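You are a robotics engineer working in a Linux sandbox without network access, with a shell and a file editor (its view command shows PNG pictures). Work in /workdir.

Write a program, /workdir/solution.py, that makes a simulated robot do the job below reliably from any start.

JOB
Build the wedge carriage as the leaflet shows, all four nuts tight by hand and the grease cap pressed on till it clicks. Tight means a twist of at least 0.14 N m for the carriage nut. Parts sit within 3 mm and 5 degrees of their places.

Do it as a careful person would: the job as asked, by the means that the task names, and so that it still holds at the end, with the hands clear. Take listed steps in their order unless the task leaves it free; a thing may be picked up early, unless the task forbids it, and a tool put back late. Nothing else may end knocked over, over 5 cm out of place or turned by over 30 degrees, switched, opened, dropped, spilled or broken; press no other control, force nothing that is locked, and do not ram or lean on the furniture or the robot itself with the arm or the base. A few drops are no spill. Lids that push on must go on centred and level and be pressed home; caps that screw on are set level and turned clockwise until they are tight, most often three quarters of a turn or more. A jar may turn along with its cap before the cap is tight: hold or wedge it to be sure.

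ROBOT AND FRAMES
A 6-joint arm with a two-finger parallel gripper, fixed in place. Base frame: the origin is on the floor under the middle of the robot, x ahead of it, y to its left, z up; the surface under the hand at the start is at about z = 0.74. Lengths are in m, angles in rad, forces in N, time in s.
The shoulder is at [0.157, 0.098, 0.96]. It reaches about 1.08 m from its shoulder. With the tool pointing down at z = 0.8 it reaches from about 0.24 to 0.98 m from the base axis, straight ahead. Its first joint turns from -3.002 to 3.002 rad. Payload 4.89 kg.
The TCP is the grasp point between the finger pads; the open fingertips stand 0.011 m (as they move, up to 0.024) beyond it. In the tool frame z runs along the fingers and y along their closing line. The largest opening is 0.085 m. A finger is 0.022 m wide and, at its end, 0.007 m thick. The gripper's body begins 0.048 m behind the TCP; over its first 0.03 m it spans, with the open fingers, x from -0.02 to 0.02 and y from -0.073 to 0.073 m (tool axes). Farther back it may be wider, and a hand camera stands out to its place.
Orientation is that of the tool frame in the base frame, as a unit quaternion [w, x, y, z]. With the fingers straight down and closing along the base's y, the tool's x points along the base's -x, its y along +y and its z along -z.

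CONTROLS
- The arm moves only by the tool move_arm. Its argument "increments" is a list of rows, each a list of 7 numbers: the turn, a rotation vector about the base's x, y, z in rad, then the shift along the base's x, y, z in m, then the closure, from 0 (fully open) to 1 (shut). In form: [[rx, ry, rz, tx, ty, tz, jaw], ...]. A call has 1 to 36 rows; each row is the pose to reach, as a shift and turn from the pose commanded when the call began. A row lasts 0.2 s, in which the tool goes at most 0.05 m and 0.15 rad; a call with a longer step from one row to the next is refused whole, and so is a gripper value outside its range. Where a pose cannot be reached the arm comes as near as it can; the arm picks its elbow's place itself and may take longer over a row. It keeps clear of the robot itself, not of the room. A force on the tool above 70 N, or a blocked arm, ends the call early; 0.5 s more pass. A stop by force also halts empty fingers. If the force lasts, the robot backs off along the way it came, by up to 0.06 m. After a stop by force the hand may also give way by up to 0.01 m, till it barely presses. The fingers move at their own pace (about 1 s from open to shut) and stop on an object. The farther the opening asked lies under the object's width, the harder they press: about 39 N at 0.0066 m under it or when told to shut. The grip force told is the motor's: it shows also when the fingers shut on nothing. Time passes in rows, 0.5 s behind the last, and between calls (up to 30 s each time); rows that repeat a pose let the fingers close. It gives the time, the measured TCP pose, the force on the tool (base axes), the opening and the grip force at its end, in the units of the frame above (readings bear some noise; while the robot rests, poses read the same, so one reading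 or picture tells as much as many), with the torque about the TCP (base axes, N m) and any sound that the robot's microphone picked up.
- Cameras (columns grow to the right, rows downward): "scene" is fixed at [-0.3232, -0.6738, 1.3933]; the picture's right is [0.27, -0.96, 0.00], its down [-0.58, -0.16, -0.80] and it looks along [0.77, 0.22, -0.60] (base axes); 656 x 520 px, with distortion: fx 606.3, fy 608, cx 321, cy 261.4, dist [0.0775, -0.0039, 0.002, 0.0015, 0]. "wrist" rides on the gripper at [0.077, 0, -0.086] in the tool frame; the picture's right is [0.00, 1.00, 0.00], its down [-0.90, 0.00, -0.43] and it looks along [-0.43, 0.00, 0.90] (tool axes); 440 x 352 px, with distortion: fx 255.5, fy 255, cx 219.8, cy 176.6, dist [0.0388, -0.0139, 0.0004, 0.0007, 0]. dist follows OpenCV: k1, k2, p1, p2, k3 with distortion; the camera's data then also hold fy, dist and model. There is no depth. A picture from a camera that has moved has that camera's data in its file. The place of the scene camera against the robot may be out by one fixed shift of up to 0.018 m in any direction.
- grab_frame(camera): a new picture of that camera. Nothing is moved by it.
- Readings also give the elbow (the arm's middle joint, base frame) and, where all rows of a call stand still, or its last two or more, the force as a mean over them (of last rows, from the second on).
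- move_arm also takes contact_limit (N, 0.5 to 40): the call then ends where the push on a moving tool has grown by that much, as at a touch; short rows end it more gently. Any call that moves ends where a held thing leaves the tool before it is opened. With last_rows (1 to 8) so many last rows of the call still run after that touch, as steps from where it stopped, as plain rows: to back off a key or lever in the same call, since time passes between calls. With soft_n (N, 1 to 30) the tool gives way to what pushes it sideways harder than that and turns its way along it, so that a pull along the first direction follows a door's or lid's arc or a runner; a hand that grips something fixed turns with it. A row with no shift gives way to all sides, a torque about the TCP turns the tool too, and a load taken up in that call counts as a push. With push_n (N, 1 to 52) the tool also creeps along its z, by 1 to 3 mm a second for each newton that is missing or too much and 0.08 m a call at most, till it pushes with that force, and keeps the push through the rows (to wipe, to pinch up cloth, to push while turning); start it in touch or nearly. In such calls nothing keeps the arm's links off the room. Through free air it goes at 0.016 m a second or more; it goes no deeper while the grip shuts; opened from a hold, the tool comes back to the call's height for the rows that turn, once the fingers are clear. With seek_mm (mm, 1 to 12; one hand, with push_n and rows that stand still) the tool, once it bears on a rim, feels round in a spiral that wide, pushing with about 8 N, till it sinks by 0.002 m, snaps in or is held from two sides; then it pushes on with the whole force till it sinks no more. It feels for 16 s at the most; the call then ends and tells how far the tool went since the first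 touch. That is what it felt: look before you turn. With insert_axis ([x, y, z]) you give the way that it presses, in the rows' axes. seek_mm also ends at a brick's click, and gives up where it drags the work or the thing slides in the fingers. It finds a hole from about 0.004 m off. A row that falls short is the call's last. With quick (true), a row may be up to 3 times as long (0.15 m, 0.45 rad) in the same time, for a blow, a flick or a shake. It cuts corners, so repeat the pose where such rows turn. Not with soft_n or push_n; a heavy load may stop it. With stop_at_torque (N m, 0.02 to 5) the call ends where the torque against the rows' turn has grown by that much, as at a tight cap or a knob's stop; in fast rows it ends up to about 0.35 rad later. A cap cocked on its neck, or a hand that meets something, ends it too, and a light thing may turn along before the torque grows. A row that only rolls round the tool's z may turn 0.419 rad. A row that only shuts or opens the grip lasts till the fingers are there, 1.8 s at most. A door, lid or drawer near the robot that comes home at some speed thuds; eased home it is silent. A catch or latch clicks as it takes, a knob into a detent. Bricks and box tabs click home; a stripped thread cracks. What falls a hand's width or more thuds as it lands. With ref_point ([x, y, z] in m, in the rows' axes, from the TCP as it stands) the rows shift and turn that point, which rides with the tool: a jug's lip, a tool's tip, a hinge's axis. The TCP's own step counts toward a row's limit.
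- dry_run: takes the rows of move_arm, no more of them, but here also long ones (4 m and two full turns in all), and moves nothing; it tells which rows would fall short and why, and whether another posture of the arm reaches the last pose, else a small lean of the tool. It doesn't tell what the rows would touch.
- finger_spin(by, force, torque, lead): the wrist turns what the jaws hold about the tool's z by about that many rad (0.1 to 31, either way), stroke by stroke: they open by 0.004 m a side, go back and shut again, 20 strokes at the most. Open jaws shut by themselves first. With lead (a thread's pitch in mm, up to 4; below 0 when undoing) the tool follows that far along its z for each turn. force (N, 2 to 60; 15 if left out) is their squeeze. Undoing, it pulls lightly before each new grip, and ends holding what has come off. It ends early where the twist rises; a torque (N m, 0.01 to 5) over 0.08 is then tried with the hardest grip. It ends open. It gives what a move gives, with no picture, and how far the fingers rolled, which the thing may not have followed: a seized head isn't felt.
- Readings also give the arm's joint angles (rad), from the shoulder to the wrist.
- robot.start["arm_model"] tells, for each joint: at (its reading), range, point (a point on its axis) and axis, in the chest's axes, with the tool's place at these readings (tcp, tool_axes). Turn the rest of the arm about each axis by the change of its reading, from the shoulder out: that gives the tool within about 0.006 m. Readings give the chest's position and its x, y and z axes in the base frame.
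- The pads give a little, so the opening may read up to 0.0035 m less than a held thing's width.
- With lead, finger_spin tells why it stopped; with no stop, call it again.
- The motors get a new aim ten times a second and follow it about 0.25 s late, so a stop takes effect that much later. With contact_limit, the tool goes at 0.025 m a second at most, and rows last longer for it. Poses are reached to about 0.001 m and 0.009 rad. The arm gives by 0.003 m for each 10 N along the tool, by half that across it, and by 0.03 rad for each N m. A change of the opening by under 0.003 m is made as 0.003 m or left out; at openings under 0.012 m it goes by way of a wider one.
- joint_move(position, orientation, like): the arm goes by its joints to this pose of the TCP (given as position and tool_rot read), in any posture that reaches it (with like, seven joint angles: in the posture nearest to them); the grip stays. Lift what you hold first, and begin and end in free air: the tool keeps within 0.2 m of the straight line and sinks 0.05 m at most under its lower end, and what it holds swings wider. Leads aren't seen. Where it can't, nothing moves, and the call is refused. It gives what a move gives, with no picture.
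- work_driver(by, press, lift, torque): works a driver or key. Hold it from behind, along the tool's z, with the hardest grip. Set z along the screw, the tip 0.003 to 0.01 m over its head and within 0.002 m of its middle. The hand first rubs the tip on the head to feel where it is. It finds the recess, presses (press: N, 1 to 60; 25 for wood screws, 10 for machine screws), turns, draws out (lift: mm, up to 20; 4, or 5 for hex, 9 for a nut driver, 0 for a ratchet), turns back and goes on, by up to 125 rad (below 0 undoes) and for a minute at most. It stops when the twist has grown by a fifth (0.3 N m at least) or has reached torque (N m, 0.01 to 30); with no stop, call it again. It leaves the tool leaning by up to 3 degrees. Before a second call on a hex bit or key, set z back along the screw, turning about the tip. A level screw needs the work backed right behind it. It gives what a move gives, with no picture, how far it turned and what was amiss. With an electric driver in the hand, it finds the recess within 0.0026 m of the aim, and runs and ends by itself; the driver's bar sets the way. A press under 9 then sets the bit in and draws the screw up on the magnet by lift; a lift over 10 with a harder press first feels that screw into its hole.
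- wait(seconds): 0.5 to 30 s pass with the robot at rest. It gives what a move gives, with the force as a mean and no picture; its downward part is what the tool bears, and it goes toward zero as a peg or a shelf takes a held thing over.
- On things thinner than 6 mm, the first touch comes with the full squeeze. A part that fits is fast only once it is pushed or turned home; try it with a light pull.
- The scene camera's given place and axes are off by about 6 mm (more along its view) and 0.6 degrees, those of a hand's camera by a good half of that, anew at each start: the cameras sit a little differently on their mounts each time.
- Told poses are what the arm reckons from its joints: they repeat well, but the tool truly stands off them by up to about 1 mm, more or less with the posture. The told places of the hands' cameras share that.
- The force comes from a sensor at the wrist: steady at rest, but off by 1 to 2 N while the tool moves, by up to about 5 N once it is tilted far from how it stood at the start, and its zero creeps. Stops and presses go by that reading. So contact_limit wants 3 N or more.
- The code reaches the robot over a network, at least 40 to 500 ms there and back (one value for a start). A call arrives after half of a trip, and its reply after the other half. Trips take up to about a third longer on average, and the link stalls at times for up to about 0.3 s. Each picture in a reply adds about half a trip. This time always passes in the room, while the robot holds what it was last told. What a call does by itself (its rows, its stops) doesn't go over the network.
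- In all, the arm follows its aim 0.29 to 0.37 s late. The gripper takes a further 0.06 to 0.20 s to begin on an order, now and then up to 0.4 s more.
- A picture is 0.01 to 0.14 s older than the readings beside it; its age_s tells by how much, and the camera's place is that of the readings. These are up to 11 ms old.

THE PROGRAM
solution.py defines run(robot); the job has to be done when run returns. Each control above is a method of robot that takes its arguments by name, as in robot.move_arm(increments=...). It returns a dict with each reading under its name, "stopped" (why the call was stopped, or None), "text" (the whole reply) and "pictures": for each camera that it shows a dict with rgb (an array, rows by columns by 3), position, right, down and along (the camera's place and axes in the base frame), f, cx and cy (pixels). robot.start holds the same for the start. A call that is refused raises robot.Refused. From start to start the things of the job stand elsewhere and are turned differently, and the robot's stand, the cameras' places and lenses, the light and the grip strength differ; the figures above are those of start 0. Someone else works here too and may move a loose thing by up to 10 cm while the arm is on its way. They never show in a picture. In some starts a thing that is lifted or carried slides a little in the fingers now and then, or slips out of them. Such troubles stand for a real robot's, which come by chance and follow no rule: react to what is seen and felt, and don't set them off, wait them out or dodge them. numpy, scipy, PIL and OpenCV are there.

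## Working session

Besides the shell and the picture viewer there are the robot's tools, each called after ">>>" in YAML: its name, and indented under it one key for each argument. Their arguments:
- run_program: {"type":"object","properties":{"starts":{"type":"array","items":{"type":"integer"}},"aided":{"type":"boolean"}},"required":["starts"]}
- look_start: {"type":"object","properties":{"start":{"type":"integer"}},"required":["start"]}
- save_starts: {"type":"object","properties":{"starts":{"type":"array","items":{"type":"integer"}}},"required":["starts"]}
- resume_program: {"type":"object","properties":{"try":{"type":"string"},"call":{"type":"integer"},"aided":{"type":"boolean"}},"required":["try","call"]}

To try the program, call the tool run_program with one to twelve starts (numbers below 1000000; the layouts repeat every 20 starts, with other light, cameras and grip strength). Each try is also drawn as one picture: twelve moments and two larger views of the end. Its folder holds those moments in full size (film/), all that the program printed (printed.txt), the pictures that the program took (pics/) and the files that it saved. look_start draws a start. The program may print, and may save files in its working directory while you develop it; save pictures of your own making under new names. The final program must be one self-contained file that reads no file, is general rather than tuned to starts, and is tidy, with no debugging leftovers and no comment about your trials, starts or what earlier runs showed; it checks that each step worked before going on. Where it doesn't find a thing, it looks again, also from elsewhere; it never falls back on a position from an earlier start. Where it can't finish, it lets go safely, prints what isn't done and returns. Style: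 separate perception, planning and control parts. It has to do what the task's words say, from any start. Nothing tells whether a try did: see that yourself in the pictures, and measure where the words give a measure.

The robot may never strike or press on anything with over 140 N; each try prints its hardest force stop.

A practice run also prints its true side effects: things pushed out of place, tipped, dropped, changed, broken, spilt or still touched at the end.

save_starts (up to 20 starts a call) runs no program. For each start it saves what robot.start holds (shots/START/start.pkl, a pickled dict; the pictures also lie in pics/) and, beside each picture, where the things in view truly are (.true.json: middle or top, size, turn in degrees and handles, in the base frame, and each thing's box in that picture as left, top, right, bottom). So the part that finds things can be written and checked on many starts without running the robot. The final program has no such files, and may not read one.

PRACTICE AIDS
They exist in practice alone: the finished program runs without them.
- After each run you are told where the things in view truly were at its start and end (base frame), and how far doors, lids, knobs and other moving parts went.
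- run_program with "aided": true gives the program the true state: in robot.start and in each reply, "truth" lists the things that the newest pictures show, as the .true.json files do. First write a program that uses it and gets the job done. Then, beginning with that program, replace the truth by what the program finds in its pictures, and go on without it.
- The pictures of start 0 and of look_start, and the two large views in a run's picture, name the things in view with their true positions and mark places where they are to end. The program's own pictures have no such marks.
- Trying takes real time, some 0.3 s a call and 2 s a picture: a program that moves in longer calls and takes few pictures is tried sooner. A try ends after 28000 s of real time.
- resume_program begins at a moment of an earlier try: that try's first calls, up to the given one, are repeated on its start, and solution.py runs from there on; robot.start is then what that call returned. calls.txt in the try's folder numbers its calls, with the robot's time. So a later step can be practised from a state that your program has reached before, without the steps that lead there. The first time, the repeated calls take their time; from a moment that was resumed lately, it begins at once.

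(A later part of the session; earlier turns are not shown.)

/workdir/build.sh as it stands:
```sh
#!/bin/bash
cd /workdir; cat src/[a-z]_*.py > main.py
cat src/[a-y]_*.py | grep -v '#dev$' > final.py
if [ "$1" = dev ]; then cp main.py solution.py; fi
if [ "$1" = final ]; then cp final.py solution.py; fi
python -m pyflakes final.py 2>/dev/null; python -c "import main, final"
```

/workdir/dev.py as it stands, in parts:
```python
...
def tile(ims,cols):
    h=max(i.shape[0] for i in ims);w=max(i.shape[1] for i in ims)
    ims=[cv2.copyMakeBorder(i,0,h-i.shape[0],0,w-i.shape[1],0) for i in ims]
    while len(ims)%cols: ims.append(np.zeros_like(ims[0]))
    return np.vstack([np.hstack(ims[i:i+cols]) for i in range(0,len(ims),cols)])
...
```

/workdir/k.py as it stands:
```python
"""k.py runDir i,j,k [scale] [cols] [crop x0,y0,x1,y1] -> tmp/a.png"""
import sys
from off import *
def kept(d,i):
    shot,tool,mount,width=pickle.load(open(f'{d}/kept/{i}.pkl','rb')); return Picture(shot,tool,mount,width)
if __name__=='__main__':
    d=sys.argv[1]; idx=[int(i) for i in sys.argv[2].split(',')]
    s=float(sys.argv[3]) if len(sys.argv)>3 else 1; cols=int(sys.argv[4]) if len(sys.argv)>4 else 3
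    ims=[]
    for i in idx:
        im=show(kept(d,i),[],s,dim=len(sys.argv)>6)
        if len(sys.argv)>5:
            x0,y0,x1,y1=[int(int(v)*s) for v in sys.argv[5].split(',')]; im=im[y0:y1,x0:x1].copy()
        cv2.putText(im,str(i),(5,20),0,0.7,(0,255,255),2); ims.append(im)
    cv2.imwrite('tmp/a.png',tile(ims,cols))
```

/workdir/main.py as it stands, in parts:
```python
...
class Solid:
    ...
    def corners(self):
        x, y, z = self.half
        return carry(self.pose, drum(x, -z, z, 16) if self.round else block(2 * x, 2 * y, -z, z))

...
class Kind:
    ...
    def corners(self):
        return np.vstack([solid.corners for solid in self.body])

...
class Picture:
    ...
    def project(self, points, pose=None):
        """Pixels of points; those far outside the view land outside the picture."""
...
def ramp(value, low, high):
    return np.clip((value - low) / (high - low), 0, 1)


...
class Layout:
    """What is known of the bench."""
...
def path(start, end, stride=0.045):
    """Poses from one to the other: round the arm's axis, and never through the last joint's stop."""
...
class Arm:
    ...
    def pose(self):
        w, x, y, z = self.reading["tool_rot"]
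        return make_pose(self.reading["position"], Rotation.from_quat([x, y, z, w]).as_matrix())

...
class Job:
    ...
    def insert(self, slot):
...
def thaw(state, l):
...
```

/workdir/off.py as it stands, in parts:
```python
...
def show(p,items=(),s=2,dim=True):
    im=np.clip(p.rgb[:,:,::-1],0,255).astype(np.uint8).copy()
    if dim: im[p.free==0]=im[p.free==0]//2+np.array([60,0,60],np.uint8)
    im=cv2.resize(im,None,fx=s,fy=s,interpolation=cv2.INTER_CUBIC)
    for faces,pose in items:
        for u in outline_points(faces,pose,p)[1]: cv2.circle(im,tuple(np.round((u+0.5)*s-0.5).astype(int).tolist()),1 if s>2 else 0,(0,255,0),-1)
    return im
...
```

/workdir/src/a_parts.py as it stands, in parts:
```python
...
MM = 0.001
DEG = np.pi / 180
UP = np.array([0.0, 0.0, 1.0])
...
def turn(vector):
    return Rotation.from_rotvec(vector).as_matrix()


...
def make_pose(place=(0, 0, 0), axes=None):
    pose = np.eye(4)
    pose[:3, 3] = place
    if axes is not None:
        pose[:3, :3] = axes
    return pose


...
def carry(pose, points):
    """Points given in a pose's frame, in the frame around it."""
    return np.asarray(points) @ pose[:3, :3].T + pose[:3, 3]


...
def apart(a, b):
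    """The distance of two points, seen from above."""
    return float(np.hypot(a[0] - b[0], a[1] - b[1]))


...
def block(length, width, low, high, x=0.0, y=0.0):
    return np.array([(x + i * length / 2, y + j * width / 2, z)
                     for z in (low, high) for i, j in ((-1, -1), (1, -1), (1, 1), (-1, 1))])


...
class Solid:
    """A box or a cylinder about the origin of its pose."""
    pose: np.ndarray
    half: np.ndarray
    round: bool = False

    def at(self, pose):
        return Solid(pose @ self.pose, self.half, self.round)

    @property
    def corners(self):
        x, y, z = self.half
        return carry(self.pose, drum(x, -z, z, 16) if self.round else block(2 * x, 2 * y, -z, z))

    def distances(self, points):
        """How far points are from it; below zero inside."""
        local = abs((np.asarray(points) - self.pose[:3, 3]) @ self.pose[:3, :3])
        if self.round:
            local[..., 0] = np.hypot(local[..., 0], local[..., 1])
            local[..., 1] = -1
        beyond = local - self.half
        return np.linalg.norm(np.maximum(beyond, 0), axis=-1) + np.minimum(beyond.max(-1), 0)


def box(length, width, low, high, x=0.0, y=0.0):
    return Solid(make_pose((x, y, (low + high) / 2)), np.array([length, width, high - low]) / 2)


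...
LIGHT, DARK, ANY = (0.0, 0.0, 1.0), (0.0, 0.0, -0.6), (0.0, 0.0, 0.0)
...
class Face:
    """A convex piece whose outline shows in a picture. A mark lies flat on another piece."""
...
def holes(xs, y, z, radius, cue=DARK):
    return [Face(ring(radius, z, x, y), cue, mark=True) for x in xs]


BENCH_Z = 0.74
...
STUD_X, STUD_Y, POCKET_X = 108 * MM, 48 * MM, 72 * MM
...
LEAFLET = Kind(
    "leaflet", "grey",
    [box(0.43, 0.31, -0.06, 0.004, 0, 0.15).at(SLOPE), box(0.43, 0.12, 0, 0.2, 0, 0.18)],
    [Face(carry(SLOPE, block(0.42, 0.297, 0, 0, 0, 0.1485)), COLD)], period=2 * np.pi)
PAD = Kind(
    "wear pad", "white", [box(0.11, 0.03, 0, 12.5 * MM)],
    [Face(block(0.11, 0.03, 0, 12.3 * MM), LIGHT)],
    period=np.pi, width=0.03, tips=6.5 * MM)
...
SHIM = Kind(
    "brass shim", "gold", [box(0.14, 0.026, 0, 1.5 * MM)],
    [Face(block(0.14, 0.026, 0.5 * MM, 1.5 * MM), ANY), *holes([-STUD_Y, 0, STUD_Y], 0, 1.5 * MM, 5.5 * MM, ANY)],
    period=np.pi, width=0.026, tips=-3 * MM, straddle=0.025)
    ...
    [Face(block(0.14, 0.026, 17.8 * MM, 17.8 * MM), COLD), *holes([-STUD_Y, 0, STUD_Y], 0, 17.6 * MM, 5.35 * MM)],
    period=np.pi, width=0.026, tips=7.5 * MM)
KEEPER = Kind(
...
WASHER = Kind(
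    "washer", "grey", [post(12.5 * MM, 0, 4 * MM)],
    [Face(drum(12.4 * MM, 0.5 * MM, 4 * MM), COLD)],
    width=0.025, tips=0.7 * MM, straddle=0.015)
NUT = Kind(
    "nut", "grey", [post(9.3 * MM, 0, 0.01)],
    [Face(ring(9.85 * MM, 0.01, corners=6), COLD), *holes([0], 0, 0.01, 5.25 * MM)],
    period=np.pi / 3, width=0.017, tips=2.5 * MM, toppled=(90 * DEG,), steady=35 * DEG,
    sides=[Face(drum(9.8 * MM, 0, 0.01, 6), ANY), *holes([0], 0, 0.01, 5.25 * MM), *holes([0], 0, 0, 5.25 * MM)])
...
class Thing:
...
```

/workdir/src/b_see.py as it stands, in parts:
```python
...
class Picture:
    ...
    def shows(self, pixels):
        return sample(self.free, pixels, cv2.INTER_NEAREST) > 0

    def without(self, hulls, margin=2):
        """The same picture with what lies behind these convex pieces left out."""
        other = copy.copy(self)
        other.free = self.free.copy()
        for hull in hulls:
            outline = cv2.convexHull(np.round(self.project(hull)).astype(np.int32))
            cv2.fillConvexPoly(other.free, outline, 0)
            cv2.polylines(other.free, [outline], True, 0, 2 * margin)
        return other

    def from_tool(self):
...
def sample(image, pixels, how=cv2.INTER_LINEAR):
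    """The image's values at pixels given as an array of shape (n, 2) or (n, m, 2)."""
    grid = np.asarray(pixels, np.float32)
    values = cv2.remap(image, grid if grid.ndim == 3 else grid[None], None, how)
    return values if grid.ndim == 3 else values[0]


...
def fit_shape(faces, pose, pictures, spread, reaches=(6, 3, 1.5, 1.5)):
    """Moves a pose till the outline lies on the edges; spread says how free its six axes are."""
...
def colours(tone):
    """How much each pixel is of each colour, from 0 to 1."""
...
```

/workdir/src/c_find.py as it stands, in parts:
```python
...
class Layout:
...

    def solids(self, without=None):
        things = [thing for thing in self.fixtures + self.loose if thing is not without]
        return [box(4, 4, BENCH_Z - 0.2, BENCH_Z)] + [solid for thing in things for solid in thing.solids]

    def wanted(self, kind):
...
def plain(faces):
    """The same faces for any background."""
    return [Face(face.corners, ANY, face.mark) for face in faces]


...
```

View /workdir/tmp/a.png

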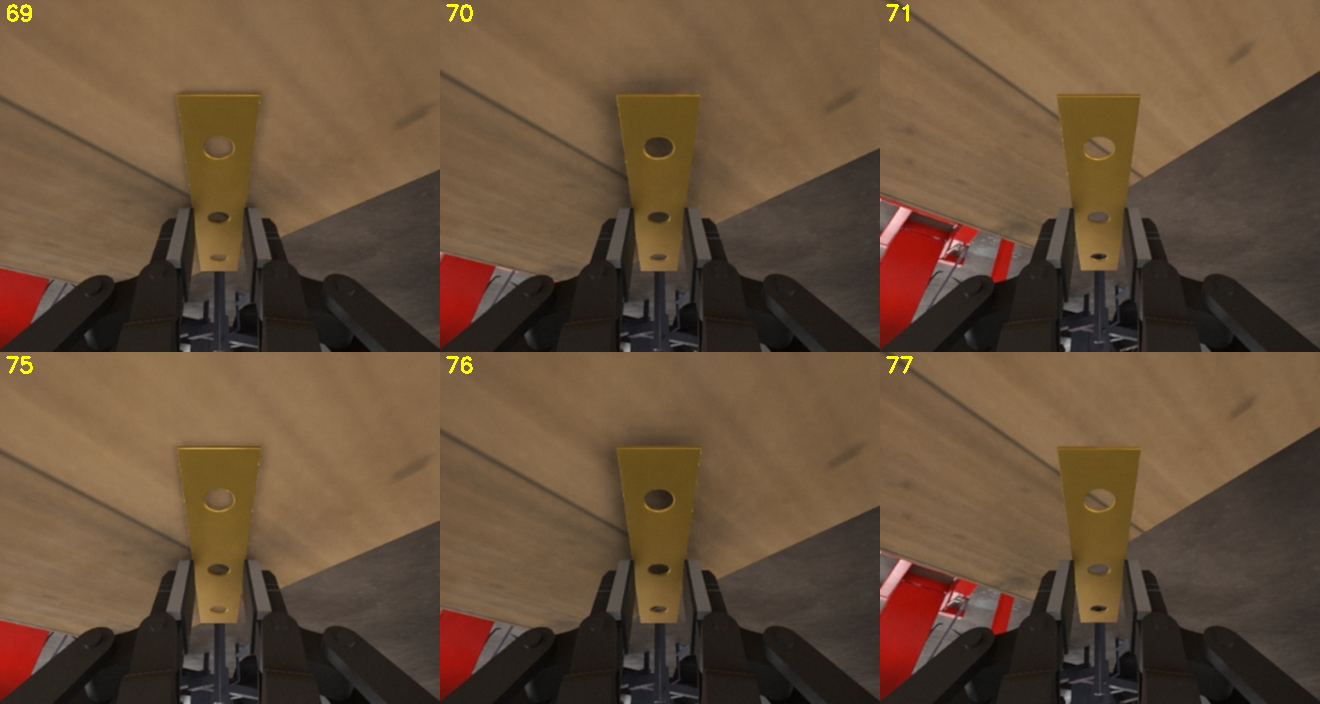

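```bash
cd /workdir && cp -r src src_v1 && cat > tmp/st1.py <<'EOF'
import sys; sys.path.insert(0,'/workdir')
from k import *
def strangeness(picture, things):
    labels = np.zeros(picture.free.shape, np.uint8)
    solids = sorted((solid for thing in things for solid in thing.solids), key=lambda solid: solid.corners[:, 2].max())
    for index, solid in enumerate(solids, 1):
        cv2.fillConvexPoly(labels, cv2.convexHull(np.round(picture.project(solid.corners)).astype(np.int32)), index)
    strange = np.ones(labels.shape, np.float32)
    for index in np.unique(labels):
        own = np.uint8(labels == index)
        near = cv2.dilate(own, np.ones((5, 5))) > 0
        tones = picture.tone[own * picture.free > 0]
        change = picture.tone[near] - (np.median(tones, 0) if len(tones) else 0)
        odd = np.maximum(ramp(np.hypot(change[:, 0], 1.5 * change[:, 1]), 0.12, 0.28), ramp(change[:, 2], 0.3, 0.55))
        strange[near] = np.minimum(strange[near], odd)
    return strange
def lay(d,n):
    return thaw(pickle.load(open(f'{d}/state{n}.pkl','rb')),Layout())
if __name__=='__main__':
    ims=[]
    for d,n,idx in (('runs/019_start214',1,(67,70)),('runs/019_start215',5,(83,85)),('runs/019_start210',12,(141,142,143,144,145))):
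        L=lay(d,n)
        for i in idx:
            p=kept(d,i); s=strangeness(p,L.fixtures+L.loose)*p.free
            im=show(p,[],1,dim=False).astype(np.float32)
            im=im*(1-0.7*s[...,None])+0.7*s[...,None]*np.array([0,255,0])
            ims.append(im.astype(np.uint8))
    cv2.imwrite('tmp/a.png',tile(ims,3))
EOF
python tmp/st1.py
```

```text
(no output)
```

View /workdir/tmp/a.png

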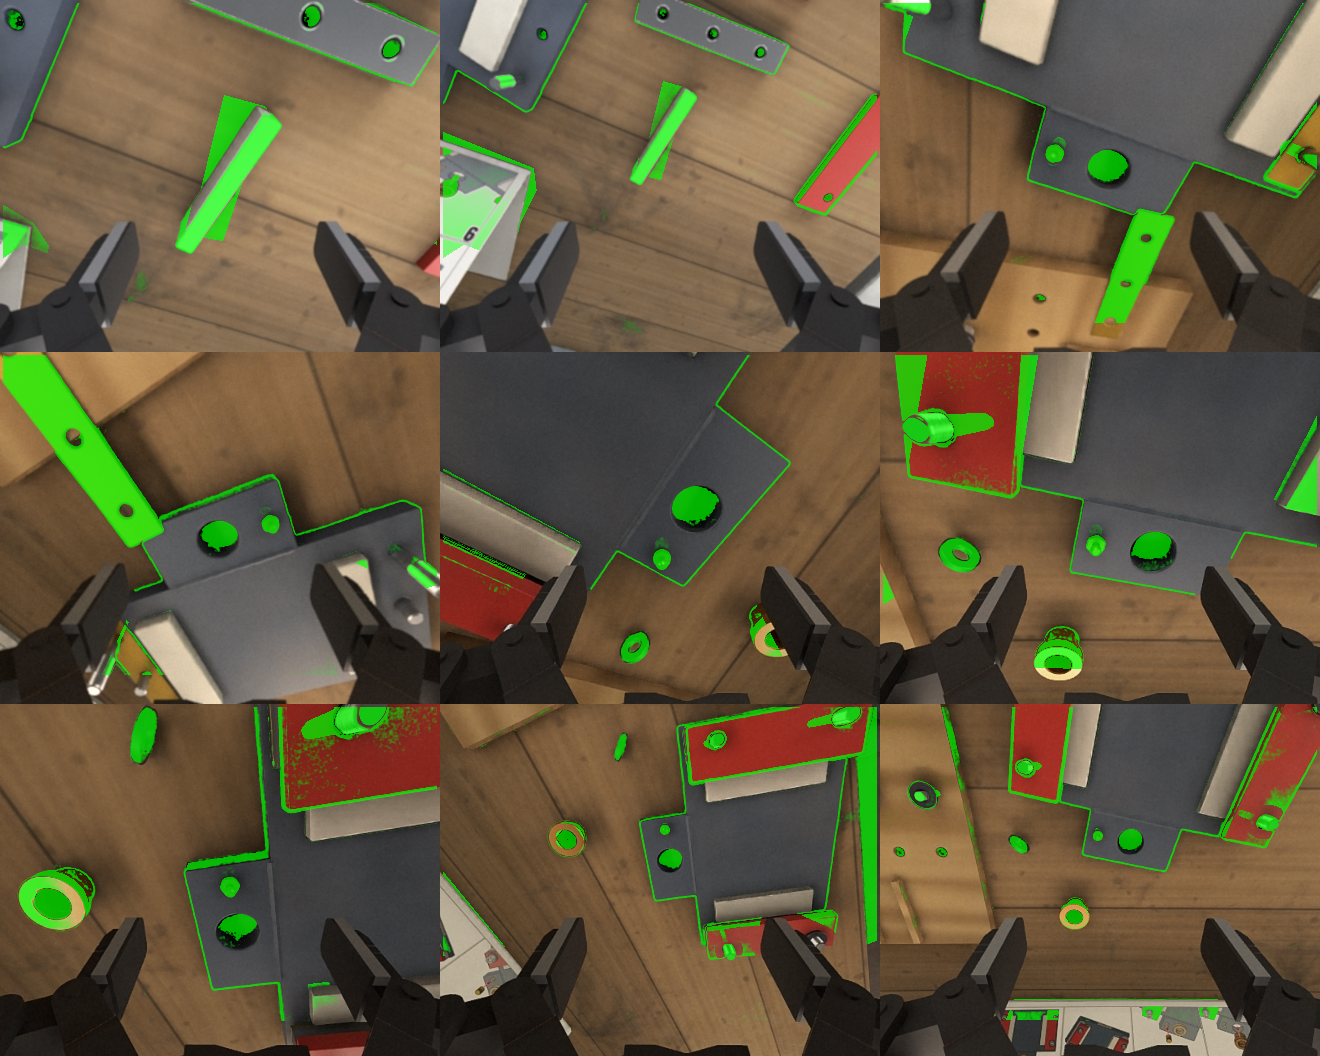

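```bash
cd /workdir && python - <<'EOF'
import re
p='src/b_see.py'; s=open(p).read()
s=s.replace('''    def without(self, hulls, margin=2):
        """The same picture with what lies behind these convex pieces left out."""
        other = copy.copy(self)
        other.free = self.free.copy()
        for hull in hulls:
            outline = cv2.convexHull(np.round(self.project(hull)).astype(np.int32))
            cv2.fillConvexPoly(other.free, outline, 0)
            cv2.polylines(other.free, [outline], True, 0, 2 * margin)
        return other
''','''    def covered(self, hulls, margin=2):
        """The pixels that these convex pieces cover."""
        mask = np.zeros_like(self.free)
        for hull in hulls:
            outline = cv2.convexHull(np.round(self.project(hull)).astype(np.int32))
            cv2.fillConvexPoly(mask, outline, 1)
            cv2.polylines(mask, [outline], True, 1, max(2 * margin, 1))
        return mask > 0

    def without(self, hulls):
        """The same picture with what lies behind these convex pieces left out."""
        other = copy.copy(self)
        other.free = self.free * ~self.covered(hulls)
        return other
''')
s+='''

# ---- parts that lie anyhow ------------------------------------------------------------

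def strangeness(picture, things):
    """How little each pixel looks like the bench or a known thing that is there, from 0 to 1."""
    def oddness(change):
        return np.maximum(ramp(np.hypot(change[..., 0], 1.5 * change[..., 1]), 0.12, 0.28),
                          ramp(change[..., 2], 0.3, 0.55))

    strange, hidden = oddness(picture.tone), picture.free == 0
    slabs = [solid for thing in things for solid in thing.solids if not solid.round and thing.kind is not LEAFLET]
    for slab in sorted(slabs, key=lambda slab: -slab.corners[:, 2].max()):
        own, near = picture.covered([slab.corners], 0) & ~hidden, picture.covered([slab.corners])
        if own.any():
            strange[near] = np.minimum(strange[near], oddness(picture.tone[near] - np.median(picture.tone[own], 0)))
            hidden |= own
    motley = [solid.corners for thing in things for solid in thing.solids if solid.round or thing.kind is LEAFLET]
    motley += [carry(thing.pose, face.corners) for thing in things for face in thing.faces if face.mark]
    return strange * ~picture.covered(motley, 1)


def attitudes(kind):
    """Axes that come near every way in which a part can lie, in groups that are hard to tell apart."""
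    if kind.is_bar:
        return [[turn(yaw * UP) @ turn((0, pitch, 0)) @ turn((roll, 0, 0))
                 for yaw in np.arange(0, 180, 5) * DEG for pitch in np.arange(-32, 33, 8) * DEG]
                for roll in np.arange(-60, 91, 30) * DEG]
    return [[turn(yaw * UP) @ turn((0, tilt, 0)) @ turn(spin * DEG * UP)]
            for tilt in np.linspace(0, np.pi, 9)[:5 if kind.reversible else 9]
            for yaw in np.linspace(0, 2 * np.pi, int(14 * np.sin(tilt)) + 1, endpoint=False)
            for spin in ((0, 30) if kind is NUT else (0,))]


@functools.lru_cache(maxsize=None)
def probes(kind):
    """Points about a part's middle, in it and round it, with weights that tell the two apart."""
    reach = abs(kind.corners - (0, 0, kind.height / 2)).max(0)
    spread = np.random.default_rng(0).uniform(-1, 1, (20000, 3)) * (reach + 7 * MM)
    depth = np.min([solid.distances(spread + (0, 0, kind.height / 2)) for solid in kind.body], 0)
    inner, outer = spread[depth < -0.5 * MM][:80], spread[(depth > 4 * MM) & (depth < 7 * MM)][:80]
    return np.vstack([inner, outer]), np.r_[np.full(len(inner), 1 / len(inner)), np.full(len(outer), -0.7 / len(outer))]


class Cloud:
    """For cells over the bench, how far the pictures agree that a stray part of some kind is there."""

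    def __init__(self, kind, pictures, layout, centre, half, cell):
        self.kind, self.cell = kind, cell
        self.corner = np.r_[np.asarray(centre[:2]) - half, BENCH_Z - 2 * cell]
        size = int(2 * half / cell)
        cells = np.mgrid[:int(0.085 / cell), :size, :size].reshape(3, -1, size)
        points = np.float32(self.corner + cell * np.moveaxis(cells[::-1], 0, -1))
        total, count = np.zeros((2, *points.shape[:2]), np.float32)
        for picture in pictures:
            likeness = strangeness(picture, layout.things()) * np.maximum(colours(picture.tone)[kind.colour], 0.5)
            pixels = picture.project(points)
            shown = picture.shows(pixels)
            total += shown * sample(np.float32(likeness), pixels)
            count += shown
        values = (total / np.maximum(count, 2)) ** 2
        self.marked = values > 0.2
        for solid in layout.solids():
            low, high = solid.corners.min(0), solid.corners.max(0)
            near = ((points > low) & (points < high)).all(-1)
            values[near] = np.where(solid.distances(points[near]) < -MM, -1, values[near])
        self.values = values.reshape(-1, size, size)

    def _steps(self, offsets):
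        size = self.values.shape[1]
        return np.round(np.asarray(offsets) / self.cell).astype(int) @ (1, size, size * size)

    def scores(self, middles, axes):
        """How well a part with these axes fills the cloud about each of these points."""
        points, weights = probes(self.kind)
        index = self._steps(middles - self.corner)[:, None] + self._steps(points @ axes.T)
        return self.values.take(index, mode="clip") @ weights

    def seeds(self, most):
        """The places where it is densest, no two on the same part."""
        density = ndimage.uniform_filter(np.maximum(self.values, 0), max(2, round(9 * MM / self.cell)))
        flat, found = density.max(0), []
        while flat.max() > 0.08 and len(found) < most:
            row, column = np.unravel_index(flat.argmax(), flat.shape)
            found.append(self.corner + self.cell * np.array([column, row, density[:, row, column].argmax()]))
            cv2.circle(flat, (int(column), int(row)), int((0.045 if self.kind.is_bar else 0.018) / self.cell), 0, -1)
        return found

    def guesses(self, seed):
        """For each group of attitudes the part that best fills the cloud at a seed, the likest first."""
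        steps = np.arange(-66, 67, 6) if self.kind.is_bar else (-6, -3, 0, 3, 6)
        across = (-4, 0, 4) if self.kind.is_bar else steps
        offsets = np.array(list(itertools.product(steps, across, across))) * MM
        found = []
        for group in attitudes(self.kind):
            scores = np.array([self.scores(seed + offsets @ axes.T, axes) for axes in group])
            which, where = np.unravel_index(scores.argmax(), scores.shape)
            place = seed + group[which] @ (offsets[where] - self.kind.height / 2 * UP)
            found.append(Thing(self.kind, make_pose(place, group[which]), float(scores.max())))
        return sorted(found, key=lambda thing: -thing.worth)
'''
open(p,'w').write(s)

p='src/a_parts.py'; s=open(p).read()
s=s.replace('''    @property
    def is_bar(self):
        return self.body[0].half[0] > 0.04
''','''    @property
    def is_bar(self):
        return self.body[0].half[0] > 0.04

    @property
    def reversible(self):
        return np.pi not in self.toppled
''')
s=s.replace('''    period=np.pi, width=0.026, tips=7.5 * MM)''','''    period=np.pi, width=0.026, tips=7.5 * MM,
    sides=[Face(block(0.14, 0.026, 0, 18 * MM), ANY), *holes([-STUD_Y, 0, STUD_Y], 0, 17.6 * MM, 5.35 * MM),
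           *holes([-STUD_Y, 0, STUD_Y], 0, 0, 5.35 * MM)])''')
open(p,'w').write(s)

p='src/c_find.py'; s=open(p).read()
s=s.replace('''    def solids(self, without=None):
        things = [thing for thing in self.fixtures + self.loose if thing is not without]
        return [box(4, 4, BENCH_Z - 0.2, BENCH_Z)] + [solid for thing in things for solid in thing.solids]
''','''    def things(self, without=None):
        return [thing for thing in self.fixtures + self.loose if thing is not without]

    def solids(self, without=None):
        return [box(4, 4, BENCH_Z - 0.2, BENCH_Z)] + [solid for thing in self.things(without) for solid in thing.solids]
''')
open(p,'w').write(s)
EOF
./build.sh; cat > tmp/st2.py <<'EOF'
import sys; sys.path.insert(0,'/workdir')
from k import *
def lay(d,n,gone):
    L=thaw(pickle.load(open(f'{d}/state{n}.pkl','rb')),Layout())
    L.loose=[t for t in L.loose if not any(apart(t.middle,g)<0.02 for g in gone)]
    return L
if __name__=='__main__':
    ims=[]
    for d,n,kind,gone,c,idx,half,cell in (('runs/019_start214',1,PAD,[(0.634,0.252)],(0.634,0.252),(66,67,68),0.11,0.002),('runs/019_start214',1,PAD,[(0.634,0.252)],(0.634,0.252),(69,70,71),0.22,0.003),
        ('runs/019_start215',5,SHIM,[(0.394,-0.769)],(0.45,-0.662),(86,87,88),0.11,0.002),('runs/019_start210',12,WASHER,[],(0.56,-0.5),(144,145,146),0.22,0.003),('runs/019_start210',12,WASHER,[],(0.5,-0.57),(141,142,143),0.06,0.0015)):
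        L=lay(d,n,gone); P=[kept(d,i) for i in idx]
        t=time.time(); C=Cloud(kind,P,L,c,half,cell); print(d,kind.name,'cloud',time.time()-t)
        G=[]
        for s in C.seeds(5):
            g=C.guesses(s); print('  seed',s,[(round(x.worth,2),np.round(x.middle,3).tolist(),round(x.pose[2,2],2)) for x in g[:3]]); G.append(g)
        print('  ',time.time()-t)
        g=max(G,key=lambda g:g[0].worth)
        F=[fit_shape(plain(x.faces),x.pose,P,(0.003,0.003,0.003,0.2,0.2,0.2),(8,5,3,1.5,1.5)) for x in g[:12]]
        print('  fits',[(round(f.worth,2),round(f.pose[2,2],2)) for f in F],time.time()-t)
        f=max(F,key=lambda f:f.worth); T=Thing(kind,f.pose); print('  ',T.middle,T.pose[:3,2],T.corners[:,2].min())
        ims+=[show(p,[(T.faces,f.pose)],1,dim=False) for p in P]
    cv2.imwrite('tmp/a.png',tile(ims,3))
EOF
python tmp/st2.py
```

```text
runs/019_start214 wear pad cloud 0.20676851272583008
  seed [0.676 0.246 0.77 ] [(0.8, [0.634, 0.252, 0.765], np.float64(0.5)), (0.72, [0.635, 0.249, 0.76], np.float64(0.0)), (0.66, [0.636, 0.251, 0.757], np.float64(0.48))]
  seed [0.63  0.252 0.77 ] [(0.78, [0.636, 0.253, 0.767], np.float64(0.5)), (0.67, [0.642, 0.252, 0.767], np.float64(0.48)), (0.67, [0.641, 0.25, 0.764], np.float64(0.0))]
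  seed [0.586 0.26  0.764] [(0.8, [0.633, 0.252, 0.764], np.float64(0.5)), (0.76, [0.633, 0.252, 0.76], np.float64(0.0)), (0.75, [0.639, 0.257, 0.755], np.float64(0.5))]
   0.8614416122436523
  fits [(np.float64(0.54), np.float64(0.4)), (np.float64(0.99), np.float64(-0.0)), (np.float64(0.39), np.float64(0.33)), (np.float64(0.32), np.float64(0.86)), (np.float64(0.28), np.float64(0.75)), (np.float64(0.28), np.float64(0.9))] 1.1380550861358643
   [0.6352 0.2515 0.755 ] [ 0.1302  0.9915 -0.0035] 0.7397485483953116
runs/019_start214 wear pad cloud 0.27179789543151855
  seed [0.669 0.245 0.77 ] [(0.83, [0.634, 0.251, 0.761], np.float64(0.0)), (0.78, [0.634, 0.251, 0.765], np.float64(0.5)), (0.72, [0.629, 0.25, 0.757], np.float64(0.48))]
  seed [0.624 0.251 0.767] [(0.81, [0.636, 0.251, 0.762], np.float64(0.5)), (0.8, [0.635, 0.25, 0.761], np.float64(0.0)), (0.73, [0.634, 0.252, 0.758], np.float64(0.48))]
  seed [0.579 0.257 0.761] [(0.82, [0.633, 0.252, 0.765], np.float64(0.0)), (0.81, [0.633, 0.254, 0.756], np.float64(0.5)), (0.78, [0.632, 0.25, 0.765], np.float64(0.5))]
  seed [0.522 0.425 0.761] [(0.31, [0.563, 0.429, 0.753], np.float64(0.5)), (0.27, [0.587, 0.425, 0.75], np.float64(0.86)), (0.23, [0.572, 0.458, 0.757], np.float64(1.0))]
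  seed [0.6   0.431 0.755] [(0.36, [0.594, 0.428, 0.753], np.float64(0.5)), (0.28, [0.565, 0.425, 0.748], np.float64(0.86)), (0.27, [0.59, 0.424, 0.749], np.float64(0.99))]
   1.2626667022705078
  fits [(np.float64(0.91), np.float64(0.13)), (np.float64(0.75), np.float64(0.21)), (np.float64(0.79), np.float64(0.02)), (np.float64(0.76), np.float64(0.21)), (np.float64(0.49), np.float64(0.44)), (np.float64(0.45), np.float64(0.6))] 1.4845552444458008
   [0.6353 0.2531 0.756 ] [0.1305 0.9827 0.1317] 0.7399824403874489
runs/019_start215 brass shim cloud 0.26195573806762695
  seed [ 0.41  -0.706  0.758] [(0.79, [0.445, -0.665, 0.754], np.float64(1.0)), (0.67, [0.455, -0.658, 0.752], np.float64(0.86)), (0.66, [0.452, -0.662, 0.755], np.float64(0.86))]
  seed [ 0.442 -0.674  0.758] [(0.8, [0.448, -0.664, 0.752], np.float64(0.99)), (0.73, [0.448, -0.662, 0.758], np.float64(0.86)), (0.72, [0.449, -0.664, 0.758], np.float64(0.5))]
  seed [ 0.478 -0.648  0.744] [(1.25, [0.454, -0.666, 0.74], np.float64(1.0)), (0.7, [0.453, -0.662, 0.754], np.float64(0.83)), (0.63, [0.457, -0.668, 0.754], np.float64(0.5))]
  seed [ 0.512 -0.62   0.744] [(1.18, [0.459, -0.659, 0.74], np.float64(1.0)), (0.66, [0.459, -0.658, 0.755], np.float64(0.86)), (0.65, [0.458, -0.656, 0.759], np.float64(0.5))]
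  seed [ 0.464 -0.606  0.818] [(0.48, [0.44, -0.66, 0.788], np.float64(0.42)), (0.38, [0.438, -0.659, 0.788], np.float64(0.73)), (0.37, [0.441, -0.657, 0.782], np.float64(0.73))]
   1.3444855213165283
  fits [(np.float64(0.93), np.float64(1.0)), (np.float64(0.93), np.float64(1.0)), (np.float64(0.44), np.float64(0.48)), (np.float64(0.4), np.float64(0.79)), (np.float64(0.55), np.float64(-0.02)), (np.float64(0.16), np.float64(0.84))] 1.7003710269927979
   [ 0.4498 -0.6623  0.7558] [-0.007  -0.0129  0.9999] 0.753977970204955
runs/019_start210 washer cloud 0.34970521926879883
  seed [ 0.418 -0.357  0.749] [(0.93, [0.411, -0.356, 0.744], np.float64(0.92)), (0.92, [0.412, -0.357, 0.747], np.float64(0.71)), (0.91, [0.413, -0.357, 0.745], np.float64(0.71))]
  seed [ 0.43  -0.369  0.773] [(0.67, [0.428, -0.371, 0.777], np.float64(0.71)), (0.67, [0.43, -0.369, 0.773], np.float64(0.38)), (0.65, [0.43, -0.365, 0.77], np.float64(0.0))]
  seed [ 0.445 -0.372  0.794] [(0.68, [0.447, -0.374, 0.8], np.float64(0.38)), (0.67, [0.445, -0.376, 0.796], np.float64(0.71)), (0.6, [0.446, -0.376, 0.798], np.float64(0.71))]
  seed [ 0.448 -0.387  0.815] [(0.72, [0.45, -0.381, 0.809], np.float64(0.71)), (0.66, [0.45, -0.381, 0.809], np.float64(0.38)), (0.58, [0.447, -0.385, 0.809], np.float64(0.71))]
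  seed [ 0.403 -0.36   0.743] [(0.92, [0.41, -0.361, 0.745], np.float64(0.71)), (0.91, [0.408, -0.357, 0.743], np.float64(0.92)), (0.89, [0.409, -0.36, 0.745], np.float64(0.71))]
   0.3793191909790039
  fits [(np.float64(0.27), np.float64(0.87)), (np.float64(0.4), np.float64(0.68)), (np.float64(0.36), np.float64(0.9)), (np.float64(0.35), np.float64(0.14)), (np.float64(0.24), np.float64(0.34)), (np.float64(0.36), np.float64(0.9)), (np.float64(0.35), np.float64(0.05)), (np.float64(0.46), np.float64(0.72)), (np.float64(0.35), np.float64(0.55)), (np.float64(0.36), np.float64(-0.05)), (np.float64(0.47), np.float64(0.69)), (np.float64(0.42), np.float64(0.1))] 0.6717605590820312
   [ 0.4151 -0.3562  0.7423] [0.0401 0.7232 0.6894] 0.7319678291058441
runs/019_start210 washer cloud 0.18214750289916992
  seed [ 0.5015 -0.5715  0.7625] [(0.69, [0.502, -0.571, 0.756], np.float64(0.0)), (0.6, [0.504, -0.571, 0.756], np.float64(0.0)), (0.59, [0.502, -0.571, 0.756], np.float64(0.0))]
  seed [ 0.497  -0.5895  0.7445] [(0.68, [0.5, -0.583, 0.741], np.float64(1.0)), (0.65, [0.5, -0.583, 0.743], np.float64(0.92)), (0.64, [0.499, -0.581, 0.744], np.float64(0.92))]
  seed [ 0.5315 -0.5265  0.803 ] [(0.25, [0.53, -0.524, 0.796], np.float64(0.38)), (0.21, [0.528, -0.528, 0.801], np.float64(0.71)), (0.2, [0.528, -0.529, 0.8], np.float64(0.0))]
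  seed [ 0.509  -0.5565  0.7745] [(0.3, [0.505, -0.562, 0.767], np.float64(0.92)), (0.27, [0.505, -0.562, 0.77], np.float64(0.71)), (0.27, [0.508, -0.562, 0.768], np.float64(0.0))]
  seed [ 0.5045 -0.5175  0.8195] [(0.17, [0.503, -0.522, 0.815], np.float64(0.71)), (0.15, [0.5, -0.522, 0.814], np.float64(0.0)), (0.15, [0.499, -0.517, 0.815], np.float64(0.71))]
   0.20826935768127441
  fits [(np.float64(0.98), np.float64(-0.01)), (np.float64(0.98), np.float64(0.01)), (np.float64(0.98), np.float64(-0.01)), (np.float64(0.85), np.float64(0.03)), (np.float64(0.64), np.float64(0.48)), (np.float64(0.33), np.float64(0.71)), (np.float64(0.63), np.float64(0.44)), (np.float64(0.98), np.float64(0.01)), (np.float64(0.44), np.float64(0.62)), (np.float64(0.74), np.float64(0.07)), (np.float64(0.56), np.float64(-0.14)), (np.float64(0.4), np.float64(0.75))] 0.5605082511901855
   [ 0.5024 -0.573   0.7524] [ 0.0206 -0.9997 -0.0115] 0.7398416243911788
```

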